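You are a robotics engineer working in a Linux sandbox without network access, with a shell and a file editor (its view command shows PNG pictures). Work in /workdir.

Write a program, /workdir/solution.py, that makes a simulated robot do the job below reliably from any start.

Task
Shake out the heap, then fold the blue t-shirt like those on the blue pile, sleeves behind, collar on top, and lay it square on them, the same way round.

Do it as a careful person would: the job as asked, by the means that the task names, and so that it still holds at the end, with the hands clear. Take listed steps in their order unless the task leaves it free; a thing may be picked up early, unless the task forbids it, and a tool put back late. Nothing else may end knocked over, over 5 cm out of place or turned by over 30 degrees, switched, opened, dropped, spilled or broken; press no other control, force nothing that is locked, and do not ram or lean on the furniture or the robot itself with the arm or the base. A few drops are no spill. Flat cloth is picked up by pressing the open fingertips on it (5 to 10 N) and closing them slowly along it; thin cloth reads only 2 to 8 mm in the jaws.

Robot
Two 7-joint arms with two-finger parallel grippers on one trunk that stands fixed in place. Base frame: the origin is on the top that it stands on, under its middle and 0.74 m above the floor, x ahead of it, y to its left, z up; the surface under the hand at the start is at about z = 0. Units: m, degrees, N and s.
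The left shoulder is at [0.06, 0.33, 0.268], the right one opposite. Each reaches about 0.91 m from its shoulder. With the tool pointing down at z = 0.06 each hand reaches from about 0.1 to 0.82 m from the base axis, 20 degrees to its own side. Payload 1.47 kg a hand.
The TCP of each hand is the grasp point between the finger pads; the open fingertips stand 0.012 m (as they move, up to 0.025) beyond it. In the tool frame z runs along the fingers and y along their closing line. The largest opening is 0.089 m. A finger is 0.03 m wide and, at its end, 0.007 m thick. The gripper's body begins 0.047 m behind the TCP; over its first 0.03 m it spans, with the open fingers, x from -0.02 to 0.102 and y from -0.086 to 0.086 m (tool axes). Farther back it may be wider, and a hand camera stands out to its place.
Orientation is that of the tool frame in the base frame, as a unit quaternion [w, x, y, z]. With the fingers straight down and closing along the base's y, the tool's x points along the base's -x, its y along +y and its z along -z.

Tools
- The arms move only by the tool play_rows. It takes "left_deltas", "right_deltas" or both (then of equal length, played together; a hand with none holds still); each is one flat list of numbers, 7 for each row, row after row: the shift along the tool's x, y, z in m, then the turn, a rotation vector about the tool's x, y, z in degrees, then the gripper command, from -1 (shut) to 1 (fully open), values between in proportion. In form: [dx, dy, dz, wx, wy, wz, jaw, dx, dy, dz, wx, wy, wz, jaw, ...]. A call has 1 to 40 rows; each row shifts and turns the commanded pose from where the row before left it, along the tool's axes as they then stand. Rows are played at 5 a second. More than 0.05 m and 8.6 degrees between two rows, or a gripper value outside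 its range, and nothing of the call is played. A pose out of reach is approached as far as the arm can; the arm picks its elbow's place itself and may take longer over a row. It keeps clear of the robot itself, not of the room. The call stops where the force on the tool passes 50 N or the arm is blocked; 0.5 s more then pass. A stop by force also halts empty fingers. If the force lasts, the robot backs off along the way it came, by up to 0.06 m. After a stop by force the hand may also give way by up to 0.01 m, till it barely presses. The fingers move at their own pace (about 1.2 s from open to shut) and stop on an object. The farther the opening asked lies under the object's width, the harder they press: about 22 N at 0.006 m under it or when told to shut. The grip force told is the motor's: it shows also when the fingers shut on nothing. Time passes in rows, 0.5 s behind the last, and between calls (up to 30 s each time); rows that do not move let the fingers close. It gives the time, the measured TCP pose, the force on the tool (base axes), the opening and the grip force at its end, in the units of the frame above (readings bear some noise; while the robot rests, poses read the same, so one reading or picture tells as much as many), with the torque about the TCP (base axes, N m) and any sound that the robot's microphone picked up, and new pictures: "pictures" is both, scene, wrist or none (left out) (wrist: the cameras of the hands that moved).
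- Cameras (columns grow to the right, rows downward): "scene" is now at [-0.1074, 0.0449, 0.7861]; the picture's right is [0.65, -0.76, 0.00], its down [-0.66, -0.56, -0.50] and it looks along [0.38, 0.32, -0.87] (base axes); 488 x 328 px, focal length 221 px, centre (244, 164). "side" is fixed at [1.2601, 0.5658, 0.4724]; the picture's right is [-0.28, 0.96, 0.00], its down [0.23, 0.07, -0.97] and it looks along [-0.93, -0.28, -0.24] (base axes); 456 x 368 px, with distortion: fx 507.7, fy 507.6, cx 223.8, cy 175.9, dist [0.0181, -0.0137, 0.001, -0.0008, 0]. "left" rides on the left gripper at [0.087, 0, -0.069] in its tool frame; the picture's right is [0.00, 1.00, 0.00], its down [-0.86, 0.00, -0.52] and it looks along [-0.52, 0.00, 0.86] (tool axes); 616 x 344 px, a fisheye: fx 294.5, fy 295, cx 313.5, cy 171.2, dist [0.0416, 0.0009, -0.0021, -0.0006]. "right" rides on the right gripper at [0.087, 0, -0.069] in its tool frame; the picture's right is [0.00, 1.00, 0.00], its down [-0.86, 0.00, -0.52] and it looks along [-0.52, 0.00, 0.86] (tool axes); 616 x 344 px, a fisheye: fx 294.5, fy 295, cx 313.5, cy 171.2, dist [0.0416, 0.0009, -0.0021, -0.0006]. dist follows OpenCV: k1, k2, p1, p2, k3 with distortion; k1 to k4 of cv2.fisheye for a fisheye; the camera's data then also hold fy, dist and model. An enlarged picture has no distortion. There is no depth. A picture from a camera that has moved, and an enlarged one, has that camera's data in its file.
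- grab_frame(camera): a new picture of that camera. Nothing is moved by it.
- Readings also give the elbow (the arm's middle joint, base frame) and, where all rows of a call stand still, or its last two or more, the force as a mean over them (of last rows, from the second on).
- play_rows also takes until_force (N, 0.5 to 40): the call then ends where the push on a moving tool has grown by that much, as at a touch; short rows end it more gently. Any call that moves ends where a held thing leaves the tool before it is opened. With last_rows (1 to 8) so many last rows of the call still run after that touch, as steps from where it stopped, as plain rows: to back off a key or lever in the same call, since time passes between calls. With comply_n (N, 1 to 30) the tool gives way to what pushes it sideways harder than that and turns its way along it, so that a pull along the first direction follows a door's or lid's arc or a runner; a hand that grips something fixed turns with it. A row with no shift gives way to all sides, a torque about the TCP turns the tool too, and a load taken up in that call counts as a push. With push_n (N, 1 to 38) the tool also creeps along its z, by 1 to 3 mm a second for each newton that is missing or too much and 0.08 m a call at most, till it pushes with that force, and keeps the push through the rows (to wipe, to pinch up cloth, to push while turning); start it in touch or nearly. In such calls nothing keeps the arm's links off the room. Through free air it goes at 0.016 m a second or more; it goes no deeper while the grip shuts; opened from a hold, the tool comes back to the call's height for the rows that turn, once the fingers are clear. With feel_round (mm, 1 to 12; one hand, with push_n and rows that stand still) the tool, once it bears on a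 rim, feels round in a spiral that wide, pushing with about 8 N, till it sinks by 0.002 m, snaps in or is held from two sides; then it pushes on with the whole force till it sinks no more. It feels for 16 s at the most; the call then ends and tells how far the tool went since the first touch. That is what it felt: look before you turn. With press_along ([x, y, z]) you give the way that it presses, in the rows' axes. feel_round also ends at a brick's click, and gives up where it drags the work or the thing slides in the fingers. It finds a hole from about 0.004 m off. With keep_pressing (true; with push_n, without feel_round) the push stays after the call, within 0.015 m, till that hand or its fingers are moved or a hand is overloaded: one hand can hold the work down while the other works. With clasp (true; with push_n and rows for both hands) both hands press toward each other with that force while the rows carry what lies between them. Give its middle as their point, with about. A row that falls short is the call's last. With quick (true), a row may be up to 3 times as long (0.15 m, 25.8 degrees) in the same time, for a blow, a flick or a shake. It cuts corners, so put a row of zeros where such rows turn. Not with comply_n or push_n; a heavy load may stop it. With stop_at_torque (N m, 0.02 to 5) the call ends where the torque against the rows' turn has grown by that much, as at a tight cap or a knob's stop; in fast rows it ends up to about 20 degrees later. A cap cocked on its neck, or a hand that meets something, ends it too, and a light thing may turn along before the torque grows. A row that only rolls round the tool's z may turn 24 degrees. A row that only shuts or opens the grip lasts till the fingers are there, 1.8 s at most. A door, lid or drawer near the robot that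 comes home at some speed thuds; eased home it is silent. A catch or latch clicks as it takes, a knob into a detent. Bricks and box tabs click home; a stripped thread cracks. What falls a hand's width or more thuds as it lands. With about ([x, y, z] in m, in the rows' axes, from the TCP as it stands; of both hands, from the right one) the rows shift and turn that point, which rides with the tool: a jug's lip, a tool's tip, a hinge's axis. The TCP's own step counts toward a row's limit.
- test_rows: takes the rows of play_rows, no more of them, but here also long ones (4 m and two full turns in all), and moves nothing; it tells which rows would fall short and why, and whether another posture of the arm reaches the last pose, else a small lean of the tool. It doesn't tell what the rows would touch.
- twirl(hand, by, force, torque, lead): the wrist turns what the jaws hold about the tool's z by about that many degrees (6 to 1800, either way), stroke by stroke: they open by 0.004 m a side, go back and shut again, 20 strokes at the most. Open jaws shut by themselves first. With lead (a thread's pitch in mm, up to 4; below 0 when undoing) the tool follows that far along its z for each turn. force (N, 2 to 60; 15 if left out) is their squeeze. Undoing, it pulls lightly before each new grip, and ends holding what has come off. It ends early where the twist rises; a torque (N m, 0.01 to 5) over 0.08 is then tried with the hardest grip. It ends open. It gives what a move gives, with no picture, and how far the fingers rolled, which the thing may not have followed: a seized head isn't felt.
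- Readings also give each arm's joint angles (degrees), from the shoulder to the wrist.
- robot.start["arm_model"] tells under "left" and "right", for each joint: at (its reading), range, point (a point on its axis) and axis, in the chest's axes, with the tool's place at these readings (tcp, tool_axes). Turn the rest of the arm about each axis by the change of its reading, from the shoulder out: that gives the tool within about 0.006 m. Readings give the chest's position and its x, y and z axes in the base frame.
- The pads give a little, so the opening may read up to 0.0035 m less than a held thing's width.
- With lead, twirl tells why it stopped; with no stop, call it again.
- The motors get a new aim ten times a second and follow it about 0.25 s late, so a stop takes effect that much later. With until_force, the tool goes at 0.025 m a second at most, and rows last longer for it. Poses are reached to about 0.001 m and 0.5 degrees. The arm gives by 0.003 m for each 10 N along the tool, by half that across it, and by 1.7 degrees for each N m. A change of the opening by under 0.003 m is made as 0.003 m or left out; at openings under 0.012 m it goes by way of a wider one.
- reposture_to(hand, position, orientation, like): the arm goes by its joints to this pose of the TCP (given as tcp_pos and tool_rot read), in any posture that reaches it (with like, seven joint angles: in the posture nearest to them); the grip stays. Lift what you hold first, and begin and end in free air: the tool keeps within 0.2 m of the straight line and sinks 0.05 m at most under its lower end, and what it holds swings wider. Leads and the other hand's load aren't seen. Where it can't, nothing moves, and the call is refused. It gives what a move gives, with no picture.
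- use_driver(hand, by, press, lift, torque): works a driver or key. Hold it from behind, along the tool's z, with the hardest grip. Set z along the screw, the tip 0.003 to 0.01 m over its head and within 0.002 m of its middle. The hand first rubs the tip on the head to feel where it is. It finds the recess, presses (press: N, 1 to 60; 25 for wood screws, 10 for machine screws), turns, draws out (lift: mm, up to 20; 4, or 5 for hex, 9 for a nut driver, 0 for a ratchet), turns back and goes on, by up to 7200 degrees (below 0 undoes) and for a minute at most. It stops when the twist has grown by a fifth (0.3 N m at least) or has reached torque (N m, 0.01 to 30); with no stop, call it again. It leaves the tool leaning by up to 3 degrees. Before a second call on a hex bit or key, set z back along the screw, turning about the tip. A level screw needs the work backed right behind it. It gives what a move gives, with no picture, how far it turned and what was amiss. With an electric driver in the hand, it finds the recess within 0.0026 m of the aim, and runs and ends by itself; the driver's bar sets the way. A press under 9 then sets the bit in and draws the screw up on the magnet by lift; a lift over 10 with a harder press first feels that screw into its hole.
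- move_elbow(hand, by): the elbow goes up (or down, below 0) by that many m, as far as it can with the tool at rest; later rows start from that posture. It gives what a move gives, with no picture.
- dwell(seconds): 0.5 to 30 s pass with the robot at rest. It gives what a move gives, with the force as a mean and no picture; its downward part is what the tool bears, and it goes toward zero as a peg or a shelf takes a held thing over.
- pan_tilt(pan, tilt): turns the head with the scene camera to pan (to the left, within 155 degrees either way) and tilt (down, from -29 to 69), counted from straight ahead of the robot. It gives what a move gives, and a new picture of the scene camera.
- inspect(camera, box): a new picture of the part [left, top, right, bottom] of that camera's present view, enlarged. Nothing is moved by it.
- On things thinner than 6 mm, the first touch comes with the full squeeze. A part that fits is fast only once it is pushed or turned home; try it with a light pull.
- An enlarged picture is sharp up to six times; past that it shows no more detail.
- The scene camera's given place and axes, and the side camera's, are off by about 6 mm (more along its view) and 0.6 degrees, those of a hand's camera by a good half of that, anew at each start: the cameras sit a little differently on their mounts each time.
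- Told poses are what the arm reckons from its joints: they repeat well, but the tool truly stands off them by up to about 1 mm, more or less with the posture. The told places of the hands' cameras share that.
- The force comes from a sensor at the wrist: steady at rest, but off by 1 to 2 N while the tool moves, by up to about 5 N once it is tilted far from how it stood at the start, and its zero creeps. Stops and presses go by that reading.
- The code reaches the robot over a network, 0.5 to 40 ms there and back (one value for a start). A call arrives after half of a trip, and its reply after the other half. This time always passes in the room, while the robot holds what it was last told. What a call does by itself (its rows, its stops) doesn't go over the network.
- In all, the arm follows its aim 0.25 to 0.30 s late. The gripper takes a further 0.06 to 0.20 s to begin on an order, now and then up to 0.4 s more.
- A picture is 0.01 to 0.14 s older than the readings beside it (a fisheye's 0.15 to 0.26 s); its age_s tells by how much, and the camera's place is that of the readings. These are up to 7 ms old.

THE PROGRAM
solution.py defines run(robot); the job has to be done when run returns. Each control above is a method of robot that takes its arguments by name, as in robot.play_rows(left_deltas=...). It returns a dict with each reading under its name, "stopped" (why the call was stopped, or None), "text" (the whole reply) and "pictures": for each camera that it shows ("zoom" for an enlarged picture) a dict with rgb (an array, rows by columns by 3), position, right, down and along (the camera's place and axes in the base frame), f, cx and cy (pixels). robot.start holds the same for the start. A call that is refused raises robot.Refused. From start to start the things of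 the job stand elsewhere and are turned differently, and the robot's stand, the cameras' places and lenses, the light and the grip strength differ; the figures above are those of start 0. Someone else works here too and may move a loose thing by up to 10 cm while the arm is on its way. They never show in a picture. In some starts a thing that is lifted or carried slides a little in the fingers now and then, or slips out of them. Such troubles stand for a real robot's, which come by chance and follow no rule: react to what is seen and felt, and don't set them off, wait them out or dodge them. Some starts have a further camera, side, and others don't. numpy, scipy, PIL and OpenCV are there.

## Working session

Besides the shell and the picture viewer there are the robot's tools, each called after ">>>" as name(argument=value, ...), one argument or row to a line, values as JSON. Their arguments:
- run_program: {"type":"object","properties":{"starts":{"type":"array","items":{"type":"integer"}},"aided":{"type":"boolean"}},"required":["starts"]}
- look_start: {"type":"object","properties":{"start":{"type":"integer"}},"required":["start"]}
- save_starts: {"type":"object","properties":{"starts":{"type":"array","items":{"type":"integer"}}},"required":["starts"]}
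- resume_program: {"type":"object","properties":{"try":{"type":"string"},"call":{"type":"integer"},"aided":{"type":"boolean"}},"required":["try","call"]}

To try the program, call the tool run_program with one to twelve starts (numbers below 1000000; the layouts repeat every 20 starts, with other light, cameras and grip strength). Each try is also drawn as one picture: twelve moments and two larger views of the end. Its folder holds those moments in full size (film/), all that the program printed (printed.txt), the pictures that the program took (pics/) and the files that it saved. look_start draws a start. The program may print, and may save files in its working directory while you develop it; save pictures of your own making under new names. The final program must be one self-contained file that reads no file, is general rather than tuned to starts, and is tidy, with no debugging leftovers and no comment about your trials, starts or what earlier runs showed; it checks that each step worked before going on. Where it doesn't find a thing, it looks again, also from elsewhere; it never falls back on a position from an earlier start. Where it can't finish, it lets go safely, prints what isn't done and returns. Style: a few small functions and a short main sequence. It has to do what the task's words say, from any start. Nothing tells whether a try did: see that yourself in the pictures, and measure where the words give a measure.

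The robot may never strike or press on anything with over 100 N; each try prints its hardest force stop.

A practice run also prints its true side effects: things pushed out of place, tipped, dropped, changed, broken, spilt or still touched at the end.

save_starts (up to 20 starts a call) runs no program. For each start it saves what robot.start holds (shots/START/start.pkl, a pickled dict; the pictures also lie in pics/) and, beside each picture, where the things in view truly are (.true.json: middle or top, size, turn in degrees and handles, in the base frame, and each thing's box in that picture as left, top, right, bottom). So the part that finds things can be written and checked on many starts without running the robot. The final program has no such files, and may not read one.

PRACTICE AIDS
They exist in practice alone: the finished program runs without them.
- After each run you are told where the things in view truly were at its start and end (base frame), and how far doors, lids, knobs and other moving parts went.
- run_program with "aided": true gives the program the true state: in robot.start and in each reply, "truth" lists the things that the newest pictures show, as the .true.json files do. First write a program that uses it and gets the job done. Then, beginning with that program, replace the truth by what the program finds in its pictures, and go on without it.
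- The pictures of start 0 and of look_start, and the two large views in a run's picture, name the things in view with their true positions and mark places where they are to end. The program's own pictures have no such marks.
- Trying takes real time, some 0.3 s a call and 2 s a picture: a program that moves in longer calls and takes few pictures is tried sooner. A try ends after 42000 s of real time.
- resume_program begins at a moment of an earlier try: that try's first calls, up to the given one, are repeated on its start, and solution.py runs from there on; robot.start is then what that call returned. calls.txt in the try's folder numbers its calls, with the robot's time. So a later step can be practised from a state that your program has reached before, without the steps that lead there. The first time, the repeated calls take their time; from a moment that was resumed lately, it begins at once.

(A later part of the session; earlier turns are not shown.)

```bash
cd /workdir; cat src/a_rig.py src/b_see.py
```

```text
"""Shake out the blue t-shirt, fold it like those on the blue pile and lay it on them.

The shirt is unfolded by taking its lowest tips again and again until it hangs by its hem.
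It is laid face down with the hem folded up, its sides are folded in, and the packet is
lifted by its fold and turned face up on to the pile.
"""
from collections import namedtuple
from functools import partial

import cv2
import numpy as np
from scipy import ndimage
from scipy.optimize import least_squares
from scipy.spatial.transform import Rotation

HANDS = ("left", "right")
SIDE = {"left": 1, "right": -1}
OTHER = {"left": "right", "right": "left"}
SHOULDER = {hand: np.array([0.06, 0.33 * SIDE[hand], 0.268]) for hand in HANDS}
FINGER = 0.0245  # from the TCP to the fingertips
OPENING = 0.089
PILE_HEIGHT = 0.035
STACK_HEIGHT = PILE_HEIGHT + 0.022  # with the shirt on it


class Miss(Exception):
    """A step did not work."""


# ---------------------------------------------------------------- moving

# Where the fingertips go, how the tool stands, how wide the jaws are; None keeps a part as it is.
Pose = namedtuple("Pose", "tip rot width", defaults=(None, None, None))


def heading(degrees):
    return np.array([np.cos(np.radians(degrees)), np.sin(np.radians(degrees))])


def bearing(vector):
    return np.degrees(np.arctan2(vector[1], vector[0]))


def tool(yaw, lean=(0, 0)):
    """Fingers down with the camera toward yaw, then leant to point by so many degrees along x and y."""
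    upright = Rotation.from_euler("ZX", [yaw, 180], degrees=True)
    return Rotation.from_rotvec([lean[1], -lean[0], 0], degrees=True) * upright


def overreach(hand, tip, rot):
    """The vector by which this pose puts the wrist outside the arm's reach."""
    along = rot.apply([0, 0, 1])
    wrist = tip - 0.271 * along - SHOULDER[hand]
    span = np.hypot(wrist @ along, np.linalg.norm(np.cross(wrist, along)) - 0.076)
    return (span - np.clip(span, 0.165, 0.632)) * wrist / np.linalg.norm(wrist)


def reaching(hand, tip, rot, width=None):
    """The pose asked, leant to or from the shoulder as far as the arm needs to reach it."""
    tip, leans = np.array(tip, float), []
    hinge = np.append(heading(bearing(tip - SHOULDER[hand]) - 90), 0)
    for lean in sorted(range(-44, 81, 2), key=abs):
        leant = Rotation.from_rotvec(lean * hinge, degrees=True) * rot
        leans.append((np.linalg.norm(overreach(hand, tip, leant)), leant))
        if leans[-1][0] == 0:
            break
    return Pose(tip, min(leans, key=lambda each: each[0])[1], width)


def pose(hand, tip, yaw, lean=(0, 0), width=None):
    return reaching(hand, tip, tool(yaw, lean), width)


def aloft(hand, x, y, z):
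    """A pose for carrying cloth: turned inward, and the more level the higher it is."""
    yaw = -45 * SIDE[hand]
    way = np.interp(x, [0.26, 0.38], [-75, -45]) * SIDE[hand]
    return pose(hand, [x, y, z], yaw, np.interp(z, [0.3, 0.8], [0, 75]) * heading(way))


def abreast(x, span, z):
    return {hand: aloft(hand, x, SIDE[hand] * span / 2, z) for hand in HANDS}


class Rig:
    """The robot with its newest readings."""

    def __init__(self, robot):
        self.robot = robot
        self.now = dict(robot.start)
        self.asked = {hand: self.width(hand) if self.width(hand) > 0.025 else 0.0 for hand in HANDS}
        self.camera_error = np.zeros(6)
        self.table_box = self.table_edge = self.pile = None
        self.over_pile = False

    def call(self, name, **arguments):
        try:
            reply = getattr(self.robot, name)(**arguments)
        except self.robot.Refused as refusal:
            raise Miss(f"{name} was refused: {refusal}") from refusal
        self.now.update(reply)
        return reply

    def rot(self, hand):
        return Rotation.from_quat(np.roll(self.now[hand + "_tool_rot"], -1))

    def tip(self, hand):
        return self.now[hand + "_tcp_pos"] + self.rot(hand).apply([0, 0, FINGER])

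    def width(self, hand):
        return self.now[hand + "_grip_width"]

    def holds(self, hand):
        return self.asked[hand] == 0 and self.width(hand) > 0.001

    def span(self):
        return np.linalg.norm(self.tip("left") - self.tip("right"))

    def track(self, legs, step, turn):
        """The poses row by row. A leg maps hands to poses and may ask for more "rows"."""
        hands = [hand for hand in HANDS if any(hand in leg for leg in legs)]
        tracks = {hand: [Pose(self.tip(hand), self.rot(hand), self.asked[hand])] for hand in hands}
        for leg in legs:
            changes, rows = {}, leg.get("rows", 1)
            for hand in hands:
                start = tracks[hand][-1]
                goal = Pose(*(old if new is None else new for old, new in zip(start, leg.get(hand, start))))
                shift, spin = goal.tip - start.tip, (start.rot.inv() * goal.rot).as_rotvec(degrees=True)
                changes[hand] = (start, shift, spin, goal.width)
                rows = max(rows, int(np.ceil(max(np.linalg.norm(shift) / step, np.linalg.norm(spin) / turn))))
            for hand, (start, shift, spin, width) in changes.items():
                for part in np.arange(1, rows + 1) / rows:
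                    tip, rot = start.tip + part * shift, start.rot * Rotation.from_rotvec(part * spin, degrees=True)
                    tracks[hand].append(Pose(tip - overreach(hand, tip, rot), rot, width))
        return {hand: poses[1:] for hand, poses in tracks.items()}

    def deltas(self, hand, poses):
        tcp, rot, flat = np.array(self.now[hand + "_tcp_pos"]), self.rot(hand), []
        for goal in poses:
            goal_tcp = goal.tip - goal.rot.apply([0, 0, FINGER])
            flat += [*rot.inv().apply(goal_tcp - tcp), *(rot.inv() * goal.rot).as_rotvec(degrees=True),
                     min(2 * goal.width / OPENING - 1, 1)]
            tcp, rot = goal_tcp, goal.rot
        return [round(float(value), 6) for value in flat]

    def move(self, *legs, step=0.08, turn=18, **options):
        """Play the legs; any stop but a touch that was asked for is a miss."""
        if step > 0.045:
            options["quick"] = True
        tracks = self.track(legs, step, turn if step > 0.045 else 8)
        for first in range(0, len(next(iter(tracks.values()))), 40):
            part = {hand: poses[first:first + 40] for hand, poses in tracks.items()}
            reply = self.call("play_rows", **{hand + "_deltas": self.deltas(hand, poses) for hand, poses in part.items()}, **options)
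            self.asked.update({hand: poses[-1].width for hand, poses in part.items()})
            if reply["stopped"]:
                if "until_force" in options and "as much as was asked" in reply["stopped"]:
                    return
                raise Miss(reply["stopped"])
            if max(np.linalg.norm(poses[-1].tip - self.tip(hand)) for hand, poses in part.items()) > 0.04:
                raise Miss("an arm falls short of its way")

    def picture(self, camera="scene", box=None):
        reply = self.call("inspect", camera=camera, box=box) if box else self.call("grab_frame", camera=camera)
        picture = next(iter(reply["pictures"].values()))
        return corrected(picture, self.camera_error) if camera == "scene" else picture


def shifted(rig, hands, shift):
    return {hand: reaching(hand, rig.tip(hand) + shift, rig.rot(hand)) for hand in hands}


def jaws(hands, width):
    return {hand: Pose(width=width) for hand in hands}


def pause(rows):
    return {"rows": rows}


def bowed(rig, goals):
    """Two legs to the goals that bow round each hand's own shoulder."""
    halfway = {}
    for hand, goal in goals.items():
        ends = np.array([rig.tip(hand), goal.tip]) - SHOULDER[hand]
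        middle = ends.mean(0)
        middle[:2] *= np.linalg.norm(ends[:, :2], axis=1).mean() / np.linalg.norm(middle[:2])
        spin = (rig.rot(hand).inv() * goal.rot).as_rotvec()
        halfway[hand] = reaching(hand, SHOULDER[hand] + middle, rig.rot(hand) * Rotation.from_rotvec(spin / 2), goal.width)
    return halfway, goals


def parked(hand):
    return pose(hand, [0.41, 0.46 * SIDE[hand], 0.31], -20 * SIDE[hand])


def park(rig, hands=HANDS):
    rig.move(*bowed(rig, {hand: parked(hand) for hand in hands}), step=0.1)
    rest_posture(rig, hands)


def rest_posture(rig, hands=HANDS):
    """See to it that these hands are parked with their elbows up."""
    for hand in hands:
        goal = parked(hand)
        if np.linalg.norm(rig.tip(hand) - goal.tip) > 0.02 or abs(rig.now[hand + "_joint angles"][2]) > 25:
            rig.call("reposture_to", hand=hand, position=(goal.tip + [0, 0, FINGER]).tolist(),
                     orientation=np.roll(goal.rot.as_quat(), 1).tolist(), like=[-20, -19, 0, 120, 0, 80, -40])


def confirm(fact, otherwise):
    if not fact:
        raise Miss(otherwise)


def carry(rig, hands, *legs, **options):
    """Move, and make sure that these hands still hold the cloth."""
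    rig.move(*legs, **options)
    confirm(all(rig.holds(hand) for hand in hands), "the shirt slipped out of the fingers")


def shake(rig, hands, strokes):
    down, up = shifted(rig, hands, [0, 0, -0.12]), shifted(rig, hands, [0, 0, 0])
    carry(rig, hands, *[down, pause(1), up, pause(1)] * strokes, pause(2), step=0.14)


def pinch(rig, grips):
    """Press the open fingertips on the cloth at these poses and close them along it; feel for cloth that lies high."""
    def above(height):
        return {hand: grip._replace(tip=grip.tip + [0, 0, height + abs(grip.rot.as_matrix()[2, :2]) @ [0.013, 0.4 * grip.width]])
                for hand, grip in grips.items()}
    rig.move(*bowed(rig, above(0.10)), above(0.04) | pause(2), above(0.012), above(0) | pause(2), step=0.09)
    try:
        if any(grip.tip[2] > 0 for grip in grips.values()):
            rig.move(pause(3), jaws(grips, 0) | pause(2), step=0.04, push_n=8)
        else:
            rig.move(jaws(grips, 0), step=0.04)
    except Miss as stop:
        confirm("left the tool" in str(stop), str(stop))
        rig.move(jaws(grips, 0), step=0.04)
    return all(rig.holds(hand) for hand in grips)


def let_go(rig, hands, width=0.06):
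    """Open, draw the fingers out of the cloth and rise."""
    rig.move(jaws(hands, width), step=0.04)
    drawn = {hand: reaching(hand, rig.tip(hand) - rig.rot(hand).apply([0, 0, 0.04]), rig.rot(hand)) for hand in hands}
    risen = {hand: reaching(hand, goal.tip + [0, 0, 0.08], goal.rot) for hand, goal in drawn.items()}
    rig.move(drawn | pause(2), risen)


def clear(rig):
    """Open and park the hands, wherever they are; the one that reaches farther across goes first."""
    astray = [hand for hand in HANDS if np.linalg.norm(rig.tip(hand) - parked(hand).tip) > 0.02]
    if astray:
        try:
            let_go(rig, astray)
        except Miss:
            confirm(min(rig.tip(hand)[2] for hand in astray) > 0.05, "the hands do not come off the table")
        rest_posture(rig, sorted(astray, key=lambda hand: SIDE[hand] * rig.tip(hand)[1]))


def take(rig, find):
    """Pinch the cloth where find() says; after a miss, let go and look again."""
    for attempt in range(3):
        grips = find(attempt)
        if pinch(rig, grips):
            return grips
        let_go(rig, grips)
        park(rig, grips)
    raise Miss("the fingers close on nothing")
# ---------------------------------------------------------------- seeing

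TABLE = np.stack(np.mgrid[0:0.68:0.002, -0.5:0.8:0.002], -1)  # x and y of a level grid
WALL = np.stack(np.mgrid[-0.5:0.5:0.004, 0:0.8:0.004], -1)  # y and z of an upright grid

# A stack's outline with its middle, turn and size; the middle of its print and the way that it reads; creases beyond that.
Stack = namedtuple("Stack", "points centre yaw length width logo way creases")
# The y and z, counted from the grip, of the points of the hanging shirt and of its print as far as that shows.
Hanging = namedtuple("Hanging", "points logo")


def corrected(picture, error):
    turn = Rotation.from_rotvec(error[3:])
    return dict(picture, position=picture["position"] + error[:3],
                **{axis: turn.apply(np.array(picture[axis])) for axis in ("right", "down", "along")})


def project(picture, points):
    rays = np.asarray(points, float) - picture["position"]
    x, y, z = (rays @ picture[axis] for axis in ("right", "down", "along"))
    if picture.get("model") == "fisheye":
        radius = np.hypot(x, y) + 1e-9
        angle = np.arctan2(radius, z)
        scale = angle * np.polyval([*picture["dist"][::-1], 1], angle ** 2) / radius
    else:
        scale = 1 / np.maximum(z, 1e-6)
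    return np.stack([picture["cx"] + picture["f"] * x * scale,
                     picture["cy"] + picture.get("fy", picture["f"]) * y * scale], -1)


def sample(picture, points):
    """The picture's colours at a grid of points."""
    pixels = project(picture, points).astype(np.float32) - 0.5
    return cv2.remap(np.ascontiguousarray(picture["rgb"]), pixels[..., 0], pixels[..., 1], cv2.INTER_LINEAR)


def box_round(picture, points):
    pixels = project(picture, points)
    return [int(value) for value in (*np.maximum(pixels.min(0), 0), *np.minimum(pixels.max(0), picture["rgb"].shape[1::-1]))]


def largest(mask, within=True):
    """The piece of the mask that has most of itself within the given part."""
    labels, count = ndimage.label(mask)
    return labels == 1 + np.argmax(np.bincount(labels[mask & within], minlength=count + 2)[1:])


def is_blue(colours):
    red, _, blue = np.moveaxis(cv2.GaussianBlur(colours, (0, 0), 0.8).astype(float), -1, 0)
    return (blue - red) / (blue + red + 12) > 0.24


def is_lime(colours):
    red, green, blue = np.moveaxis(colours.astype(float), -1, 0)
    return (green > 0.95 * blue) & (green > 1.15 * red)


def is_crease(colours):
    """Thin dark lines that run across."""
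    light = np.log(colours[..., 1:].sum(-1) + 1.0)
    return ndimage.gaussian_filter(light, (3.5, 3)) - ndimage.gaussian_filter(light, (1, 3)) > 0.035


def cloth(blue, within=True):
    """One piece of blue cloth, with its print filled in."""
    return ndimage.binary_fill_holes(largest(ndimage.binary_opening(blue), within))


def axes(yaw):
    return np.array([heading(yaw), heading(yaw + 90)]).T


def edge(points, through, toward):
    """Where the cloth ends on the line through a point, in the direction given."""
    ahead, across = ((points - through) @ axes(toward)).T
    on_line = abs(across) < 0.008
    confirm(on_line.any(), "the shirt does not lie as it should")
    return through + ahead[on_line].max() * heading(toward)


def farthest(points, direction):
    return points[np.argmax(points @ direction)]


def slant(points):
    """The angle of the points' long axis."""
    spreads = np.cov(points.T)
    return bearing([spreads[0, 0] - spreads[1, 1], 2 * spreads[0, 1]]) / 2


def covered(rig, height=0.004, camera="scene"):
    """The points of the table, beside the pile, that blue cloth covers."""
    picture = rig.picture(camera, rig.table_box if camera == "scene" else None)
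    blue = is_blue(sample(picture, np.insert(TABLE, 2, height, axis=-1)))
    return TABLE[cloth(blue & (TABLE[..., 1] < rig.pile.points[:, 1].min() - 0.02))]


def lying(rig, height=0.004):
    points = covered(rig, height)
    confirm(len(points) >= 200, "the shirt is not seen on the table")
    return points


def look_down(rig, hand, x, y):
    rig.move(*bowed(rig, {hand: pose(hand, [x, y, 0.40], 0, (22, 0), OPENING)}), pause(1))


def search(rig):
    """The points that the shirt covers, as the head sees them or else the right hand from above."""
    points = covered(rig)
    if len(points) < 200:
        look_down(rig, "right", 0.4, -0.1)
        points = covered(rig, camera="right")
        park(rig, ["right"])
    confirm(len(points) >= 200, "the blue t-shirt is not seen on the table")
    return points


def hanging(rig, hands):
    """See the shirt that hangs from these hands."""
    picture, grip = rig.picture(), np.mean([rig.tip(hand) for hand in hands], axis=0)
    wall = np.insert(WALL, 0, grip[0], axis=-1)
    rays = wall - picture["position"]
    behind = wall - rays * (wall[..., 2:] - 0.03) / np.minimum(rays[..., 2:], -1e-6)
    on_pile = (behind[..., :2] > rig.pile.points.min(0) - 0.03).all(-1) & (behind[..., 0] < rig.table_edge)
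    colours = sample(picture, wall)
    blue = is_blue(colours)
    shirt = cloth(blue & ~on_pile, np.linalg.norm(WALL - grip[1:] + [0, 0.2], axis=-1) < 0.15)
    confirm(shirt.sum() > 100, "no shirt is seen under the hands")
    lime = is_lime(colours) & ndimage.binary_erosion(ndimage.binary_fill_holes(ndimage.binary_closing(shirt, iterations=4)), iterations=2)
    pale = ndimage.binary_erosion(shirt, iterations=3) & ~blue
    logo = lime if lime.sum() > 30 else pale & (pale.sum() > 150)
    return Hanging(WALL[shirt] - grip[1:], WALL[logo] - grip[1:])


def stack_in(picture, height):
    """The large blue rectangle on the left of the table, if the picture shows one with a print."""
    colours = sample(picture, np.insert(TABLE, 2, height, axis=-1))
    blue = is_blue(colours)
    filled = ndimage.binary_fill_holes(blue)
    core = largest(ndimage.distance_transform_edt(filled) > 40, TABLE[..., 1] > 0.35)
    whole = largest(filled & (ndimage.distance_transform_edt(~core) < 70), core)
    if core.sum() < 50:
        return None
    ink = whole & ~blue & (colours[..., 1] > 1.3 * np.median(colours[whole, 1]))
    lime = ink & (colours[..., 1] > 1.15 * colours[..., 2])
    if min(lime.sum(), (ink & ~lime).sum()) < 50:
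        return None
    points = TABLE[whole]
    rows = points.mean(0) + np.linspace([-0.1, 0], [0.1, 0], 11)
    middles = np.array([(edge(points, row, 90) + edge(points, row, -90)) / 2 for row in rows])
    yaw = bearing([1, np.polyfit(*middles.T, 1)[0]])
    low, high = np.percentile(points @ axes(yaw), [0, 100], axis=0)
    logo = TABLE[ink].mean(0)
    way = bearing(logo - TABLE[lime].mean(0))
    creases = TABLE[is_crease(colours) & ndimage.binary_erosion(whole & ~ink, iterations=8) & (TABLE[..., 0] > logo[0] + 0.04)]
    return Stack(points, axes(yaw) @ (low + high) / 2, yaw, *(high - low), logo, way + slant(TABLE[ink] @ axes(way + 90)), creases)


def view_stack(rig, height):
    """Look down on the blue pile with the left hand, from other places if it isn't seen."""
    for x, y in (0.37, 0.52), (0.44, 0.42), (0.34, 0.62):
        look_down(rig, "left", x, y)
        stack = stack_in(rig.picture("left"), height)
        if stack:
            return stack
    raise Miss("the blue pile with a print on top is not seen")


def seen_tip(rig, picture, hand):
    """Where the picture shows the end of the shut fingers, which lie across the view."""
    tip, along = rig.tip(hand), rig.rot(hand).apply([0, 0, 1])
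    across = np.cross(along, tip - picture["position"])
    ahead, aside = np.mgrid[-0.04:0.045:0.0005, -0.05:0.05:0.0005]
    grid = tip + ahead[..., None] * along + aside[..., None] * across / np.linalg.norm(across)
    colours = sample(picture, grid)
    grey = colours.mean(-1)
    finger = largest(ndimage.binary_opening((grey < 0.65 * np.percentile(grey, 75)) & ~is_blue(colours), iterations=3))
    confirm(finger.any(), "the fingers are not seen")
    return grid[finger & (ahead > np.percentile(ahead[finger], 99.7) - 0.008)].mean(0) + 0.004 * along


def calibrate(rig, view):
    """Find how the head camera truly sits by showing it both hands' fingertips."""
    goals = {}
    for hand in HANDS:
        tip = np.array([0.44, 0.14 * SIDE[hand], 0.22])
        yaw = bearing(tip - view["position"]) - 90 * SIDE[hand]
        goals[hand] = Pose(tip, tool(yaw, 90 * heading(yaw)), 0.0)
    rig.move(goals, pause(1))
    rig.camera_error = np.zeros(6)
    picture = rig.picture(box=box_round(view, [[x, y, 0.22] for x in (0.38, 0.5) for y in (-0.2, 0.2)]))
    tips = [rig.tip(hand) for hand in HANDS]
    seen = project(picture, [seen_tip(rig, picture, hand) for hand in HANDS])

    def misfit(error):
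        angles = (project(corrected(picture, error), tips) - seen) / picture["f"]
        return np.append(angles / 0.001, error / np.repeat([0.006, 0.01], 3))
    rig.camera_error = least_squares(misfit, np.zeros(6), x_scale=0.01).x


def far_edge(picture):
    """The x at which the table's warm colour gives way to the floor's."""
    xs, ys = np.mgrid[0.45:0.67:0.001, -0.3:0.3:0.01]
    colours = sample(picture, np.stack([xs, ys, 0 * xs], -1)).astype(float)
    warmth = ndimage.gaussian_filter1d(np.median(colours[..., 0] - colours[..., 2], axis=1), 3, order=1)
    return xs[np.argmin(warmth), 0]


def get_ready(rig):
    rest_posture(rig)
    view = rig.call("pan_tilt", pan=0, tilt=44)["pictures"]["scene"]
    rig.table_box = box_round(view, [[x, y, 0] for x in (0.12, 0.68) for y in (-0.44, 0.44)])
    calibrate(rig, view)
    rig.move({hand: parked(hand)._replace(width=OPENING) for hand in HANDS}, step=0.1)
    rig.table_edge = far_edge(rig.picture(box=rig.table_box))
    rig.pile = view_stack(rig, PILE_HEIGHT)
    park(rig, ["left"])
```

```bash
cd /workdir; cat src/c_unfold.py
```

```text
# ---------------------------------------------------------------- shaking out

FULL_LENGTH = 0.62  # a shirt that hangs shorter from one hand is still bunched


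def tip_grip(hand, points, toward, yaw=None):
    """A grip just inside the tip of the cloth that points that way, turned near to yaw or else as is easy for the arm."""
    confirm(len(points) > 200, "no tip of the shirt lies on the table")
    tip = farthest(points, heading(toward))
    inward = bearing(points[np.linalg.norm(points - tip, axis=1) < 0.05].mean(0) - tip)
    straight = bearing(tip - SHOULDER[hand][:2])
    if yaw is None:
        yaw = straight - 10 * SIDE[hand]
    yaw = np.clip(yaw + (inward - yaw + 90) % 180 - 90, straight - 152, straight + 152)
    return pose(hand, [*(tip + 0.018 * heading(inward)), 0], yaw, width=0.055)


def take_tips(rig, towards, camera_outside=False):
    """Each hand that is named takes the tip that points its way."""
    def find(attempt):
        points = lying(rig)
        grips = {hand: tip_grip(hand, points, toward, toward if camera_outside else None) for hand, toward in towards.items()}
        left, right = (grips[hand].tip if hand in grips else rig.tip(hand) for hand in HANDS)
        confirm(np.linalg.norm(left - right) > 0.2, "the hands would come too near each other")
        return grips
    take(rig, find)


def take_any(rig):
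    """Get the shirt into one hand, from the table or from the pile if it was brought there, and tell which hand."""
    def find(attempt):
        if rig.over_pile and (attempt < 2 or len(covered(rig)) < 200):
            spot = rig.pile.centre + (0.12 - 0.1 * attempt) * heading(rig.pile.yaw)
            return {"left": pose("left", [*spot, PILE_HEIGHT + 0.02], 0, width=0.06)}
        points, toward = search(rig), (205, 250, 160)[attempt]
        points = points[(points[:, 0] > 0.225) & (points[:, 1] > -0.33)]
        hand = "left" if len(points) and farthest(points, heading(toward))[1] > 0.24 else "right"
        return {hand: tip_grip(hand, points, toward)}

    holding = [hand for hand in HANDS if rig.holds(hand) and rig.tip(hand)[2] > 0.15]
    if not holding:
        clear(rig)
        holding = list(take(rig, find))
    return holding[0]


def lift_off(rig):
    """A leg that raises each hand that is down at the table."""
    return shifted(rig, [hand for hand in HANDS if rig.tip(hand)[2] < 0.15], [0, 0, 0.1])


def depth_of(seen):
    return -seen.points[:, 1].min()


def dangle(rig, hand):
    """Shake the shirt in this hand alone and tell how long it then hangs."""
    other = OTHER[hand]
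    if rig.asked[other] == 0:
        rig.move(jaws([other], 0.06), step=0.04)
    carry(rig, [hand], lift_off(rig), {hand: aloft(hand, 0.375, 0, max(0.42, rig.tip(hand)[2])), other: parked(other)},
          {hand: aloft(hand, 0.39, -0.1 * SIDE[hand], 0.835)})
    rig.over_pile = False
    rest_posture(rig, [other])
    shake(rig, [hand], 2)
    return min(depth_of(hanging(rig, [hand])), 0.75)


def pass_to_lowest(rig, hand, length):
    """Drag the lowest tip sideways along the table and take it with the other hand; a short bundle is let go first."""
    path = (0.35, -0.22, length + 0.02), (0.38, 0.02, length - 0.06), (0.40, 0.31, length - 0.19), (0.40, 0.28, length - 0.32)
    if length < FULL_LENGTH:
        path = *path[:2], (0.40, 0.22, length - 0.19), (0.40, 0.22, 0)
    carry(rig, [hand], *[{hand: aloft(hand, x, y * SIDE[hand], max(z, 0.07))} for x, y, z in path], step=0.065)
    if length < FULL_LENGTH:
        let_go(rig, [hand])
        park(rig, [hand])
    take_tips(rig, {OTHER[hand]: -90 * SIDE[hand]})


def spread(rig):
    """Draw the shirt taut between the hands, shake it and see how it hangs."""
    span = rig.span()
    carry(rig, HANDS, lift_off(rig), abreast(0.42, span - 0.02, 0.76))
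    carry(rig, HANDS, abreast(0.42, min(span + 0.37, 0.86), 0.76), step=0.005, until_force=3)
    carry(rig, HANDS, abreast(0.42, 0.93 * rig.span(), 0.76))
    shake(rig, HANDS, 1)
    return hanging(rig, HANDS)


def level(hand, x, y, z, yaw=-45):
    """A pose for trailing cloth, leant so that the wrist keeps neither too near the shoulder nor too far from it."""
    lean = np.interp(x, [0.24, 0.46, 0.67], [-25, 0, 25]) + np.interp(z, [0.4, 0.75], [0, 60])
    return pose(hand, [x, y, z], yaw * SIDE[hand], (lean, 0))


def trail(rig, span, depth, heights, rest, excess):
    """Draw the shirt up over the table's far edge, so that it trails flat, till excess() no longer finds it too far out.

    The hands pull at these heights, and higher each time; to let the shirt be seen, they sink to the x and z of rest.
    """
    def at(x, zs, span=span):
        return {hand: level(hand, x, SIDE[hand] * span / 2, z) for hand, z in zip(HANDS, np.broadcast_to(zs, 2))}
    beyond = rig.table_edge + 0.07
    pull = [at(0.24 + (beyond - 0.24) * part, heights + 0.08 * part) for part in 1 - np.sin(np.linspace(0, np.pi / 2, 13))]
    carry(rig, HANDS, at(beyond, depth + 0.04 + heights - np.mean(heights)) | pause(6), *pull, step=0.06)
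    for _ in range(7):
        carry(rig, HANDS, at(0.24, heights), pause(1), at(*rest, min(span, 0.46)), step=0.06)
        points = lying(rig)
        if excess(points) < 0:
            return points
        heights = heights + 0.014 + 0.65 * excess(points)
    raise Miss("the shirt still hangs over the table's edge")


def hand_at_top(seen):
    """The hand nearer to the collar: the print lies its way, and so does the bulk of the cloth over the lowest tip."""
    lowest = farthest(seen.points, [0, -1])
    bulk = seen.points[abs(seen.points[:, 1] - lowest[1] - 0.18) < 0.04, 0]
    way = np.median(seen.logo[:, 0]) if len(seen.logo) else np.sum(2 * bulk - lowest[0])
    return "left" if way > 0 else "right"


def swap_to_lowest(rig, seen):
    """Trail the lowest tip outward along the table and change one grip to it.

    Each such change turns the shirt's other face to the robot. If the print shows, the hand at the hem changes, so
    that the shirt hangs by its top with its back to the robot. If not, the hand at the top changes first.
    """
    span, (y, z) = rig.span(), farthest(seen.points, [0, -1])
    hand = OTHER[hand_at_top(seen)] if len(seen.logo) else hand_at_top(seen)
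    path = [abreast(x, span, max(height - z, 0.08)) for x, height in ((0.25, 0.02), (0.40, -0.06), (0.53, -0.2))]
    carry(rig, HANDS, *path, abreast(0.49, min(span, 0.52), 0.06), step=0.06)
    let_go(rig, [hand])
    other = OTHER[hand]
    carry(rig, [other], {hand: parked(hand), other: aloft(other, 0.54, 0.32 * SIDE[other], 0.13)})
    rest_posture(rig, [hand])
    take_tips(rig, {hand: 180 - 15 * np.sign(y)})


def lower_corners(seen):
    return [farthest(seen.points, [0.6 * SIDE[hand], -1]) for hand in HANDS]


def swap_to_corners(rig, seen):
    """Change both grips to the lower corners: to those of the hem, or to the sleeves if the shirt hangs head down."""
    left, right = lower_corners(seen)
    tilt = np.clip(0.55 * (right[1] - left[1]), -0.1, 0.1)
    depth = max(depth_of(seen) - abs(tilt), 0.35)
    trail(rig, rig.span(), depth, depth - 0.17 + np.array([tilt, -tilt]), rest=(0.24, 0.05),
          excess=lambda points: points[:, 0].max() + 0.015 - rig.table_edge)
    let_go(rig, HANDS)
    park(rig)
    take_tips(rig, {hand: (70 if head_down(seen) else 35) * SIDE[hand] for hand in HANDS}, camera_outside=True)


def turn_round(rig, seen):
    """Turn the shirt's other face to the robot: lay it down after a quarter turn, change hands and turn on."""
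    def turned(angle, y, z, yaws):
        return {hand: pose(hand, [*([0.385, y] + 0.175 * heading(angle + 90 * SIDE[hand])), z], yaw)
                for hand, yaw in zip(HANDS, yaws)}
    depth = min(depth_of(seen), 0.66)
    carry(rig, HANDS, abreast(0.4, 0.35, 0.72), turned(45, 0.08, 0.7, (0, 90)), turned(90, 0.17, depth, (45, 135)), pause(3),
          turned(90, 0.08, 0.16, (45, 135)), turned(90, -0.11, 0.02, (45, 135)) | pause(5), step=0.06)
    let_go(rig, HANDS)
    park(rig)
    take_tips(rig, {"left": -55, "right": -125}, camera_outside=True)
    carry(rig, HANDS, lift_off(rig), turned(-90, 0, 0.4, (-45, -80)), turned(-45, 0, 0.6, (-45, -15)), abreast(0.4, 0.35, 0.72))


def hem_below(seen):
    """Whether the shirt ends below in a straight edge with square corners, as wide as a hem."""
    left, right = lower_corners(seen)
    width = np.linalg.norm(left - right)
    along, up = ((seen.points - right) @ axes(bearing(left - right))).T
    inside = (abs(up - 0.1) < 0.1) & (abs(along - width / 2) < width / 2)
    cells = 0.2 * width / 0.004 ** 2
    return 0.345 < width < 0.47 and (up < 0.2).sum() + cells - 2 * inside.sum() < 0.27 * cells


def head_down(seen):
    return len(seen.logo) >= 100 and np.median(seen.logo[:, 1]) < -0.36


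def hangs_open(seen, span):
    """Whether the shirt hangs by the corners of its hem, with its print facing the robot, level and in the middle."""
    if not head_down(seen):
        return False
    y, z = np.median(seen.logo, axis=0)
    return span > 0.39 and abs(y) < 0.06 and z < -0.448 and abs(slant(seen.logo)) < 9


def next_swap(seen, span, turns):
    """The change of grips that brings the shirt nearer to hanging open, after it was just turned round so many times."""
    shows_print, depth = len(seen.logo) > 0, depth_of(seen)
    if head_down(seen) or hem_below(seen) and not shows_print:
        return swap_to_corners
    wrong_way_round = hem_below(seen) and depth > 0.45 if shows_print else depth > 0.57 and span < 0.47
    if wrong_way_round:
        return turn_round if turns < (1 if shows_print else 2) else swap_to_corners
    return swap_to_lowest


def shake_out(rig):
    """Shake the shirt and pass it from tip to tip until it hangs open."""
    hand, turns = take_any(rig), 0
    for _ in range(4):
        pass_to_lowest(rig, hand, dangle(rig, hand))
        if rig.holds(hand):
            break
        hand = OTHER[hand]
    else:
        raise Miss("the heap does not shake out")
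    for _ in range(9):
        seen = spread(rig)
        if hangs_open(seen, rig.span()):
            return seen
        confirm(rig.span() > 0.33, "the shirt is twisted")
        swap = next_swap(seen, rig.span(), turns)
        turns = turns + 1 if swap is turn_round else 0
        swap(rig, seen)
    raise Miss("the shirt does not hang open by its hem")
```

```bash
cd /workdir; cat src/d_fold.py src/e_end.py src/y_var.py src/z_dbg.py src/build.sh
```

```text
# ---------------------------------------------------------------- folding

EXTRA_LENGTH = 0.026  # the packet is folded longer than the pile, as it shortens when it is turned and laid


def collar(points):
    """The point between the collar's two tips, at the far end of the shirt."""
    ys = points[points[:, 0] > points[:, 0].max() - 0.2, 1].mean() + np.arange(-0.12, 0.121, 0.002)
    outline = np.array([points[abs(points[:, 1] - y) < 0.003, 0].max(initial=0) for y in ys])
    tips, notch = (outline[:-72] + outline[72:]) / 2, outline[36:-36]
    best = np.argmax(ndimage.gaussian_filter1d(2 * tips - notch, 1.5))
    return np.array([tips[best], ys[best + 36]])


def shoulders(points):
    """A point of the left shoulder's outline and its like on the right."""
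    middle = collar(points)
    return np.array([edge(points, middle + [0, 0.15 * SIDE[hand]], 0) for hand in HANDS])


def ends_of(points):
    """The middle of the fold and the middle of the collar."""
    inside = edge(points, points.mean(0), 180) + [0.04, 0]
    fold = edge(points, (edge(points, inside, 90) + edge(points, inside, -90)) / 2, 180)
    return fold, collar(points)


def halve(rig, seen):
    """Lay the shirt face down from its hem, collar far, and carry the hem back over it to make the pile's length."""
    def hem(ahead, z, rows):
        spots = {hand: fold + axes(yaw) @ [ahead, 0.515 * span * SIDE[hand]] for hand in HANDS}
        return {hand: level(hand, *spot, z, yaw=45) for hand, spot in spots.items()} | pause(rows)
    span, depth = rig.span(), depth_of(seen)
    points = trail(rig, 0.95 * span, depth, 0.403, rest=(0.22, 0.3),
                   excess=lambda points: shoulders(points)[:, 0].max() + 0.026 - rig.table_edge)
    yaw = bearing(np.subtract(*shoulders(points))) - 90
    confirm(abs(yaw) < 12, "the shirt lies askew")
    fold = collar(points) - (rig.pile.length + EXTRA_LENGTH) * heading(yaw)
    carry(rig, HANDS, hem(0.01, 0.235, 2), hem(0.135, 0.17, 4), hem(0.245, 0.04, 5))
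    more = 2 * (fold - edge(lying(rig), fold, yaw + 180)) @ heading(yaw)
    confirm(more > -0.015, "the shirt is bunched at its fold")
    carry(rig, HANDS, *[hem(0.245 + min(more, 0.055), z, 2) for z in (0.032, 0.012)])
    let_go(rig, HANDS, 0.045)
    park(rig)


def fold_side(rig, hand, fold, top, crease):
    """Fold this hand's side on to the back, so far from the middle; the other hand takes the sleeve, this one the corner."""
    side, yaw, other = SIDE[hand], bearing(top - fold), OTHER[hand]
    ahead, out = heading(yaw), heading(yaw + 90 * side)

    def find(each, distance, twist, lean, attempt):
        points = lying(rig)
        row = edge(points, fold + 0.19 * out, yaw + 180) + distance * ahead
        spot = edge(points, row, bearing(out)) - 0.012 * (1 + attempt) * out
        return {each: pose(each, [*spot, 0], yaw + twist * side, (lean, 0), 0.04 + 0.01 * attempt)}

    def over(each, angle):
        spot, part = grips[each].tip[:2], (1 - np.cos(angle)) / 2
        lean, creep, spare = (8, 0.012, 0.001) if each == hand else (16 * part - 30, 0, -0.009)
        arm = (spot - top) @ out - crease - spare
        spot = spot + part * (creep * ahead - 2 * arm * out)
        return {each: pose(each, [*spot, 0.024 * part + 0.6 * arm * np.sin(angle)], yaw, (lean, 25 * side * part))}
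    grips = take(rig, partial(find, other, 0.205, 30, 0))
    carry(rig, [other], over(other, 0.25) | {hand: pose(hand, [0.28, 0.4 * side, 0.14], yaw)} | pause(4))
    grips |= take(rig, partial(find, hand, 0.03, 0, 8))
    carry(rig, HANDS, *[over(hand, angle) | over(other, angle) for angle in np.linspace(0, np.pi, 10)[1:]], step=0.04)
    let_go(rig, HANDS, 0.04)
    park(rig)


def fold_sides(rig):
    """Fold in the right side, then the left one so far that the two make the pile's width."""
    fold, top = ends_of(lying(rig))
    confirm(abs(top[0] - fold[0] - rig.pile.length - EXTRA_LENGTH) < 0.023, "the doubled shirt is not as long as the pile")
    middle, half = (fold + top) / 2, rig.pile.width / 2
    fold_side(rig, "right", fold, top, half - 0.005)
    excess = middle[1] - edge(lying(rig, 0.008), middle, -90)[1] - (half - 0.014)
    confirm(abs(excess) < 0.025, "the first side is not folded in as far as the pile's")
    fold_side(rig, "left", fold, top, half + 0.003 - excess / 2)


# ---------------------------------------------------------------- stacking

def breadth(points, through):
    return edge(points, through, 90)[1] - edge(points, through, -90)[1]


def firm_up(rig, grips):
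    """Lift a little; a hand that then holds too few layers pinches again."""
    for _ in range(2):
        carry(rig, HANDS, shifted(rig, HANDS, [0, 0, 0.03]), pause(3))
        thin = [hand for hand in HANDS if rig.width(hand) < 0.0055]
        if not thin:
            return
        rig.move(shifted(rig, HANDS, [0, 0, -0.022]) | pause(2))
        let_go(rig, thin, 0.04)
        pinch(rig, {hand: grips[hand] for hand in thin})


def take_packet(rig):
    """Take the folded shirt by its fold, through the flaps, and tell where its ends lay.

    The right hand pinches aslant, to make up for how it has to lean when it reaches over to the pile.
    """
    def find(attempt):
        points = lying(rig, 0.01)
        ends[:] = fold, top = ends_of(points)
        confirm(abs(breadth(points, (fold + top) / 2) + 0.025 - rig.pile.width) < 0.028, "the folded shirt is not as wide as the pile")
        sides = {hand: edge(points, fold + [0.04, 0], 90 * SIDE[hand]) for hand in HANDS}
        return {hand: pose(hand, [*(edge(points, side - [0, 0.032 * SIDE[hand]], 180) + [0.019, 0]), 0.008],
                           yaws[hand], 8 * heading(yaws[hand] - 90), 0.052) for hand, side in sides.items()}
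    ends, yaws = [], {"left": 82, "right": 120}
    firm_up(rig, take(rig, find))
    return ends


def hangs_folded(seen, length):
    """Whether the fold runs taut between the hands, and nothing has come undone under it."""
    top, bottom = (edge(seen.points, [0, 0], toward)[1] for toward in (90, -90))
    return top > -0.025 and -0.12 < -bottom - length < 0.05


def lay_on_pile(rig):
    """Turn the folded shirt face up on to the pile: the collar lands first, the fold is carried on over it."""
    pile = rig.pile = view_stack(rig, PILE_HEIGHT)
    park(rig, ["left"])
    fold, top = take_packet(rig)
    length, offsets = top[0] - fold[0], {hand: rig.tip(hand)[1] - fold[1] for hand in HANDS}
    skew = bearing(top - fold) + 90 - bearing(rig.tip("left") - rig.tip("right"))
    frame = axes(pile.yaw + 0.7 * np.clip(skew, -5, 5) - 1)

    def at(short, z, rows, centre=pile.centre):
        """The fold so far short of its place; the hands lean as they must to reach and to keep clear of each other."""
        leans = {"left": (np.interp(short, [0, 0.14], [-35, 0]), np.interp(short, [0.14, 0.33], [0, 8])),
                 "right": (np.interp(short, [0.06, 0.33], [0, -18]), np.interp(z, [0.13, 0.4], [40, 30]))}
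        trims = {"left": (0.003, 0.004), "right": (-0.009, -0.008)}
        place = centre + (length / 2 - 0.045) * heading(pile.yaw)
        spots = {hand: place + frame @ np.add([-short, offsets[hand]], trims[hand]) for hand in HANDS}
        return {hand: pose(hand, [*spots[hand], z], pile.yaw + 90, leans[hand]) for hand in HANDS} | pause(rows)
    carry(rig, HANDS, shifted(rig, HANDS, [0.02, 0, 0.05]), at(0.12, length + 0.05, 9, centre=[pile.centre[0], 0]), pause(2))
    confirm(hangs_folded(hanging(rig, HANDS), length), "the folded shirt sags between the hands")
    rig.over_pile = True
    carry(rig, HANDS, at(0.14, length + 0.09, 16), at(0.34, length + 0.075, 7), pause(2))
    carry(rig, HANDS, at(0.35, length + 0.025, 2), at(0.195, 0.28, 5), at(0.06, 0.13, 5), at(0, PILE_HEIGHT + 0.04, 4))
    let_go(rig, HANDS, 0.035)
    rig.move({"right": pose("right", [0.5, 0.05, 0.3], 60, (0, 20)), "left": pose("left", [0.45, 0.55, 0.25], 45)})
    park(rig)


def on_pile(rig, ahead, aside, height, rows=1):
    spot = rig.pile.centre + axes(rig.pile.yaw) @ [ahead, aside]
    return {"left": pose("left", [*spot, PILE_HEIGHT + height], rig.pile.yaw, width=0.05)} | pause(rows)


def stroke(rig, spots, height, by=0.0):
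    """Set the left fingertips down on each spot of the laid shirt, slide them so far toward its fold and lift them."""
    legs = []
    for ahead, aside in spots:
        legs += [on_pile(rig, ahead, aside, 0.075), pause(1), on_pile(rig, ahead, aside, height, 2), pause(1)]
        legs += [on_pile(rig, ahead + by, aside, height, 4), pause(1)] if by else []
        legs += [on_pile(rig, ahead + by, aside, 0.075), pause(1)]
    rig.move(*legs)


def overhangs(stack, pile):
    """How far the stack reaches beyond the pile, all along its fold and all along each of its sides."""
    points = (stack.points - pile.centre) @ axes(pile.yaw)
    fold = [edge(points, [0, y], 0)[0] - pile.length / 2 for y in np.linspace(0.11, -0.11, 23)]
    return [fold, *([edge(points, [x, 0], 90 * side)[1] * side - pile.width / 2 for x in np.linspace(-0.1, 0.15, 26)] for side in (1, -1))]


def offset(stack, pile, ahead, aside):
    """How far a point of the top shirt, counted from its print, lies from the same point of the shirt below."""
    spots = [each.logo + axes(each.way + 180) @ [ahead, aside] for each in (stack, pile)]
    return np.subtract(*spots) @ axes(pile.yaw)


def wants_stroke(stack, pile, side):
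    """Whether this side of the fold is creased or short of the pile's edge, and has room to be drawn out."""
    beyond = np.mean(overhangs(stack, pile)[0][::side][:8])
    if np.sum((stack.creases - pile.centre) @ heading(pile.yaw + 90 * side) > 0) > 12:
        return beyond < 0.012
    return beyond < -0.004 and offset(stack, pile, 0, 0.1 * side)[0] < 0.004


def smooth(rig):
    """Stroke the creases out over the fold, little by little, and pat the shirt down where the flaps lie under it."""
    end = rig.pile.length / 2
    stroke(rig, [(end - 0.042, aside) for aside in (0.04, -0.04)], 0.014, by=0.025)
    for inside in 0.028, 0.015, 0.045, 0.02:
        stack = view_stack(rig, STACK_HEIGHT)
        sides = [side for side in (1, -1) if wants_stroke(stack, rig.pile, side)]
        if not sides:
            break
        stroke(rig, [(end - inside, 0.085 * side) for side in sides], 0.017, by=0.015)
    spots = [(ahead, 0.095) for ahead in np.linspace(end - 0.008, 0.06 - end, 8)]
    spots += [(ahead, 0.055) for ahead in np.linspace(0.1 - end, end - 0.015, 6)] + [(end - 0.005, 0.076)]
    stroke(rig, [(ahead, aside * side) for side in (-1, 1) for ahead, aside in spots], 0.012)


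def lies_well(stack, pile):
    """Whether the shirt lies smooth within the pile's edges, with nothing sticking out, in the middle and the same way round."""
    sides = overhangs(stack, pile)
    fold, left, right = (np.percentile(side, 90) for side in sides)
    sticking_out = max(max(side) - np.median(side) for side in sides)
    off = [offset(stack, pile, ahead, 0) - [0.004, 0] for ahead in (0, -0.1)]
    return (fold < 0.025 and max(left, right) < 0.023 and left + right < 0.025 and sticking_out < 0.015
            and len(stack.creases) < 200 and (np.abs(off) < [0.022, 0.025]).all() and abs((stack.way - pile.way + 180) % 360 - 180) < 7)


def fold_and_stack(rig):
    if rig.pile is None:
        get_ready(rig)
    halve(rig, shake_out(rig))
    fold_sides(rig)
    lay_on_pile(rig)
    smooth(rig)
    stack = view_stack(rig, STACK_HEIGHT)
    park(rig, ["left"])
    confirm(lies_well(stack, rig.pile), "the shirt does not lie like those on the pile")


def give_up(rig):
    """Set down on the table whatever is held, and take the hands away."""
    holding = [hand for hand in HANDS if rig.holds(hand)]
    if holding:
        rig.move(*[{hand: aloft(hand, 0.38, 0.1 * SIDE[hand], z) for hand in holding} for z in (0.6, 0.1)])
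    clear(rig)


def run(robot):
    rig = Rig(robot)
    for _ in range(12):
        try:
            return fold_and_stack(rig)
        except Miss as miss:
            print(f"Not done yet: {miss}.")
        if rig.now["time"] > 1000:
            break
    try:
        give_up(rig)
    except Miss as miss:
        print(f"The hands are not clear: {miss}.")
    print("The blue t-shirt does not lie neatly folded on the blue pile.")

TRACE = "take_packet ends_of check get_ready pinch"
def fold_and_stack(rig):
    try:
        get_ready(rig); log("PILE", *rig.pile[1:], rig.camera_error)
        scan(rig, "right", 0.42, -0.04, 0.02); park(rig, ["right"])
        lay_on_pile(rig)
        scan(rig, "left", *rig.pile.centre); rig.picture("side")
        smooth(rig)
        scan(rig, "left", *rig.pile.centre); rig.picture("side")
        check(rig)
    except Miss as e: log("MISS", str(e))
class Done(Exception): pass
TRACE = "dangle spread take_packet firm_up trail swap_to_lowest swap_to_corners turn_round ends_of lies_well get_ready pinch halve fold_sides far_edge hangs_folded take_any breadth lay_on_pile wants_stroke"
CAP = 380
class Done(Exception): pass
_dangle, _check, _confirm, _get_ready, _swap, _carry = dangle, lies_well, confirm, get_ready, swap_to_lowest, carry
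def get_ready(rig):
    _get_ready(rig); log("PILE", *rig.pile[1:], rig.camera_error)
def dangle(rig, hand):
    if rig.now["time"] > CAP - 110: raise Done
    return _dangle(rig, hand)
def swap_to_lowest(rig, seen):
    if rig.now["time"] > CAP - 60: raise Done
    return _swap(rig, seen)
def confirm(fact, otherwise):
    if not fact:
        who = sys._getframe(2).f_code.co_name if sys._getframe(1).f_code.co_name in ("carry", "find", "edge") else sys._getframe(1).f_code.co_name
        log("MISS", sys._getframe(1).f_code.co_name, who, otherwise, _S["rig"].now["time"], _S["rig"].width("left"), _S["rig"].width("right"))
        if " as the pile" in otherwise or "sags" in otherwise or "bunched" in otherwise: return
    _confirm(fact, otherwise)
def carry(rig, hands, *legs, **options):
    _carry(rig, hands, *legs, **options)
    if sys._getframe(1).f_code.co_name in ("lay_on_pile", "firm_up"): log("GRIPS", str(rig.width("left")), str(rig.width("right")))
_smooth = smooth
def smooth(rig):
    view_stack(rig, STACK_HEIGHT); _smooth(rig); scan(rig, "left", *rig.pile.centre, 2)
def lies_well(stack, pile):
    log("CHECK", bool(_check(stack, pile))); raise Done

import sys, time, pickle
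_LOG = open("log.txt", "w"); _T0 = time.time(); _S = dict(k=0, truth={}, rig=None)
def _f(v):
    if isinstance(v, (float, np.floating)): return f"{v:.3f}"
    if isinstance(v, np.ndarray): return str(np.round(v.astype(float), 3).tolist()).replace(" ", "") if v.size <= 6 else None
    if isinstance(v, (bool, int, str, np.integer, np.bool_)): return str(v)[:140]
    if isinstance(v, dict): parts = [_f(x) for x in v.values()]
    elif isinstance(v, (tuple, list)): parts = [_f(x) for x in v]
    else: return None
    return None if None in parts or not 0 < len(parts) < 9 else "(" + ",".join(parts) + ")"
def log(*a): print(*[_f(v) or "_" for v in a], file=_LOG, flush=True)
_call, _picture, _move = Rig.call, Rig.picture, Rig.move
def call(self, name, **k):
    _S["rig"] = self; reply = _call(self, name, **k)
    if name == "reposture_to": log("  reposture", k["hand"], self.now["time"])
    for t in reply.get("truth") or []:
        if t["name"] != "folded blue t-shirt" or t["centre"][2] > 0.02: _S["truth"][t["name"]] = t
    return reply
def picture(self, camera="scene", box=None):
    pic = _picture(self, camera, box); _S["k"] += 1; f = sys._getframe(1); names = []
    while f and len(names) < 2:
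        if not f.f_code.co_name.startswith(("<", "_", "covered", "lying")): names.append(f.f_code.co_name)
        f = f.f_back
    tag = names[1] if names[0] in ("hanging",) else names[0]
    pickle.dump(dict(pic=pic, truth=_S["truth"], last={k: v for k, v in self.now.items() if k not in ("pictures", "text")}), open(f"s{_S['k']:03d}_{tag}.pkl", "wb"))
    t = _S["truth"].get("blue t-shirt")
    print(f"  snap {_S['k']} {tag} t={self.now['time']}", *(["neck", t["neck"], "top", t["top_z"]] if t else []), file=_LOG, flush=True)
    return pic
def move(self, *legs, **k):
    t0 = self.now["time"]; tr = self.track(legs, k.get("step", 0.08), k.get("turn", 18) if k.get("step", 0.08) > 0.045 else 8); who = sys._getframe(1).f_code.co_name
    try: _move(self, *legs, **k)
    except Miss as e:
        print("  TEXT", self.now.get("text", "")[:300].replace("\n", " "), file=_LOG)
        log("  STOP", who, str(e), *[x for h in tr for x in (h, self.tip(h), str(np.round(self.now[h + "_joint angles"]).astype(int).tolist()))]); raise
    n = len(next(iter(tr.values()))); dt = self.now["time"] - t0
    if "until_force" not in k and "push_n" not in k:
        for h, t in tr.items():
            e = np.linalg.norm(t[-1].tip - self.tip(h))
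            if e > 0.008: log("  short", who, h, e, t[-1].tip, str(np.round(self.now[h + "_joint angles"]).astype(int).tolist()))
    if who == "pinch": log("  force", *[x for h in tr for x in (self.tip(h)[2], float(self.now[h + "_force"][2]))])
    if dt > n * 0.2 + 2.0: log("  slow", who, n, "rows", dt)
    for h in tr:
        if abs(self.now[h + "_joint angles"][2]) > 100: log("  flipped", who, h, str(np.round(self.now[h + "_joint angles"]).astype(int).tolist()))
Rig.call, Rig.picture, Rig.move = call, picture, move
TRACE = globals().get("TRACE", "")
def _profile(frame, event, arg):
    if event == "return" and frame.f_globals is globals() and frame.f_code.co_name in TRACE.split():
        rig = _S["rig"]; items = [f"{k}={_f(v)}" for k, v in frame.f_locals.items() if _f(v)]
        print(f"{frame.f_code.co_name} t={rig.now['time']} w={rig.width('left')},{rig.width('right')} ->{_f(arg)}", *items, file=_LOG, flush=True)
_run = run
def run(robot):
    sys.setprofile(_profile)
    try: _run(robot)
    except (Miss, Done) as e: log("ABORT", str(e), _S["rig"].now["time"])
    finally: sys.setprofile(None); log("wall", time.time() - _T0)
#!/bin/bash
# build.sh [final | experiment file]
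cd /workdir/src
if [ "$1" = final ]; then cat a_rig.py b_see.py c_unfold.py d_fold.py > ../solution.py
else cat a_rig.py b_see.py c_unfold.py d_fold.py x_scan.py ${1:-y_var.py} z_dbg.py > ../solution.py; fi
```

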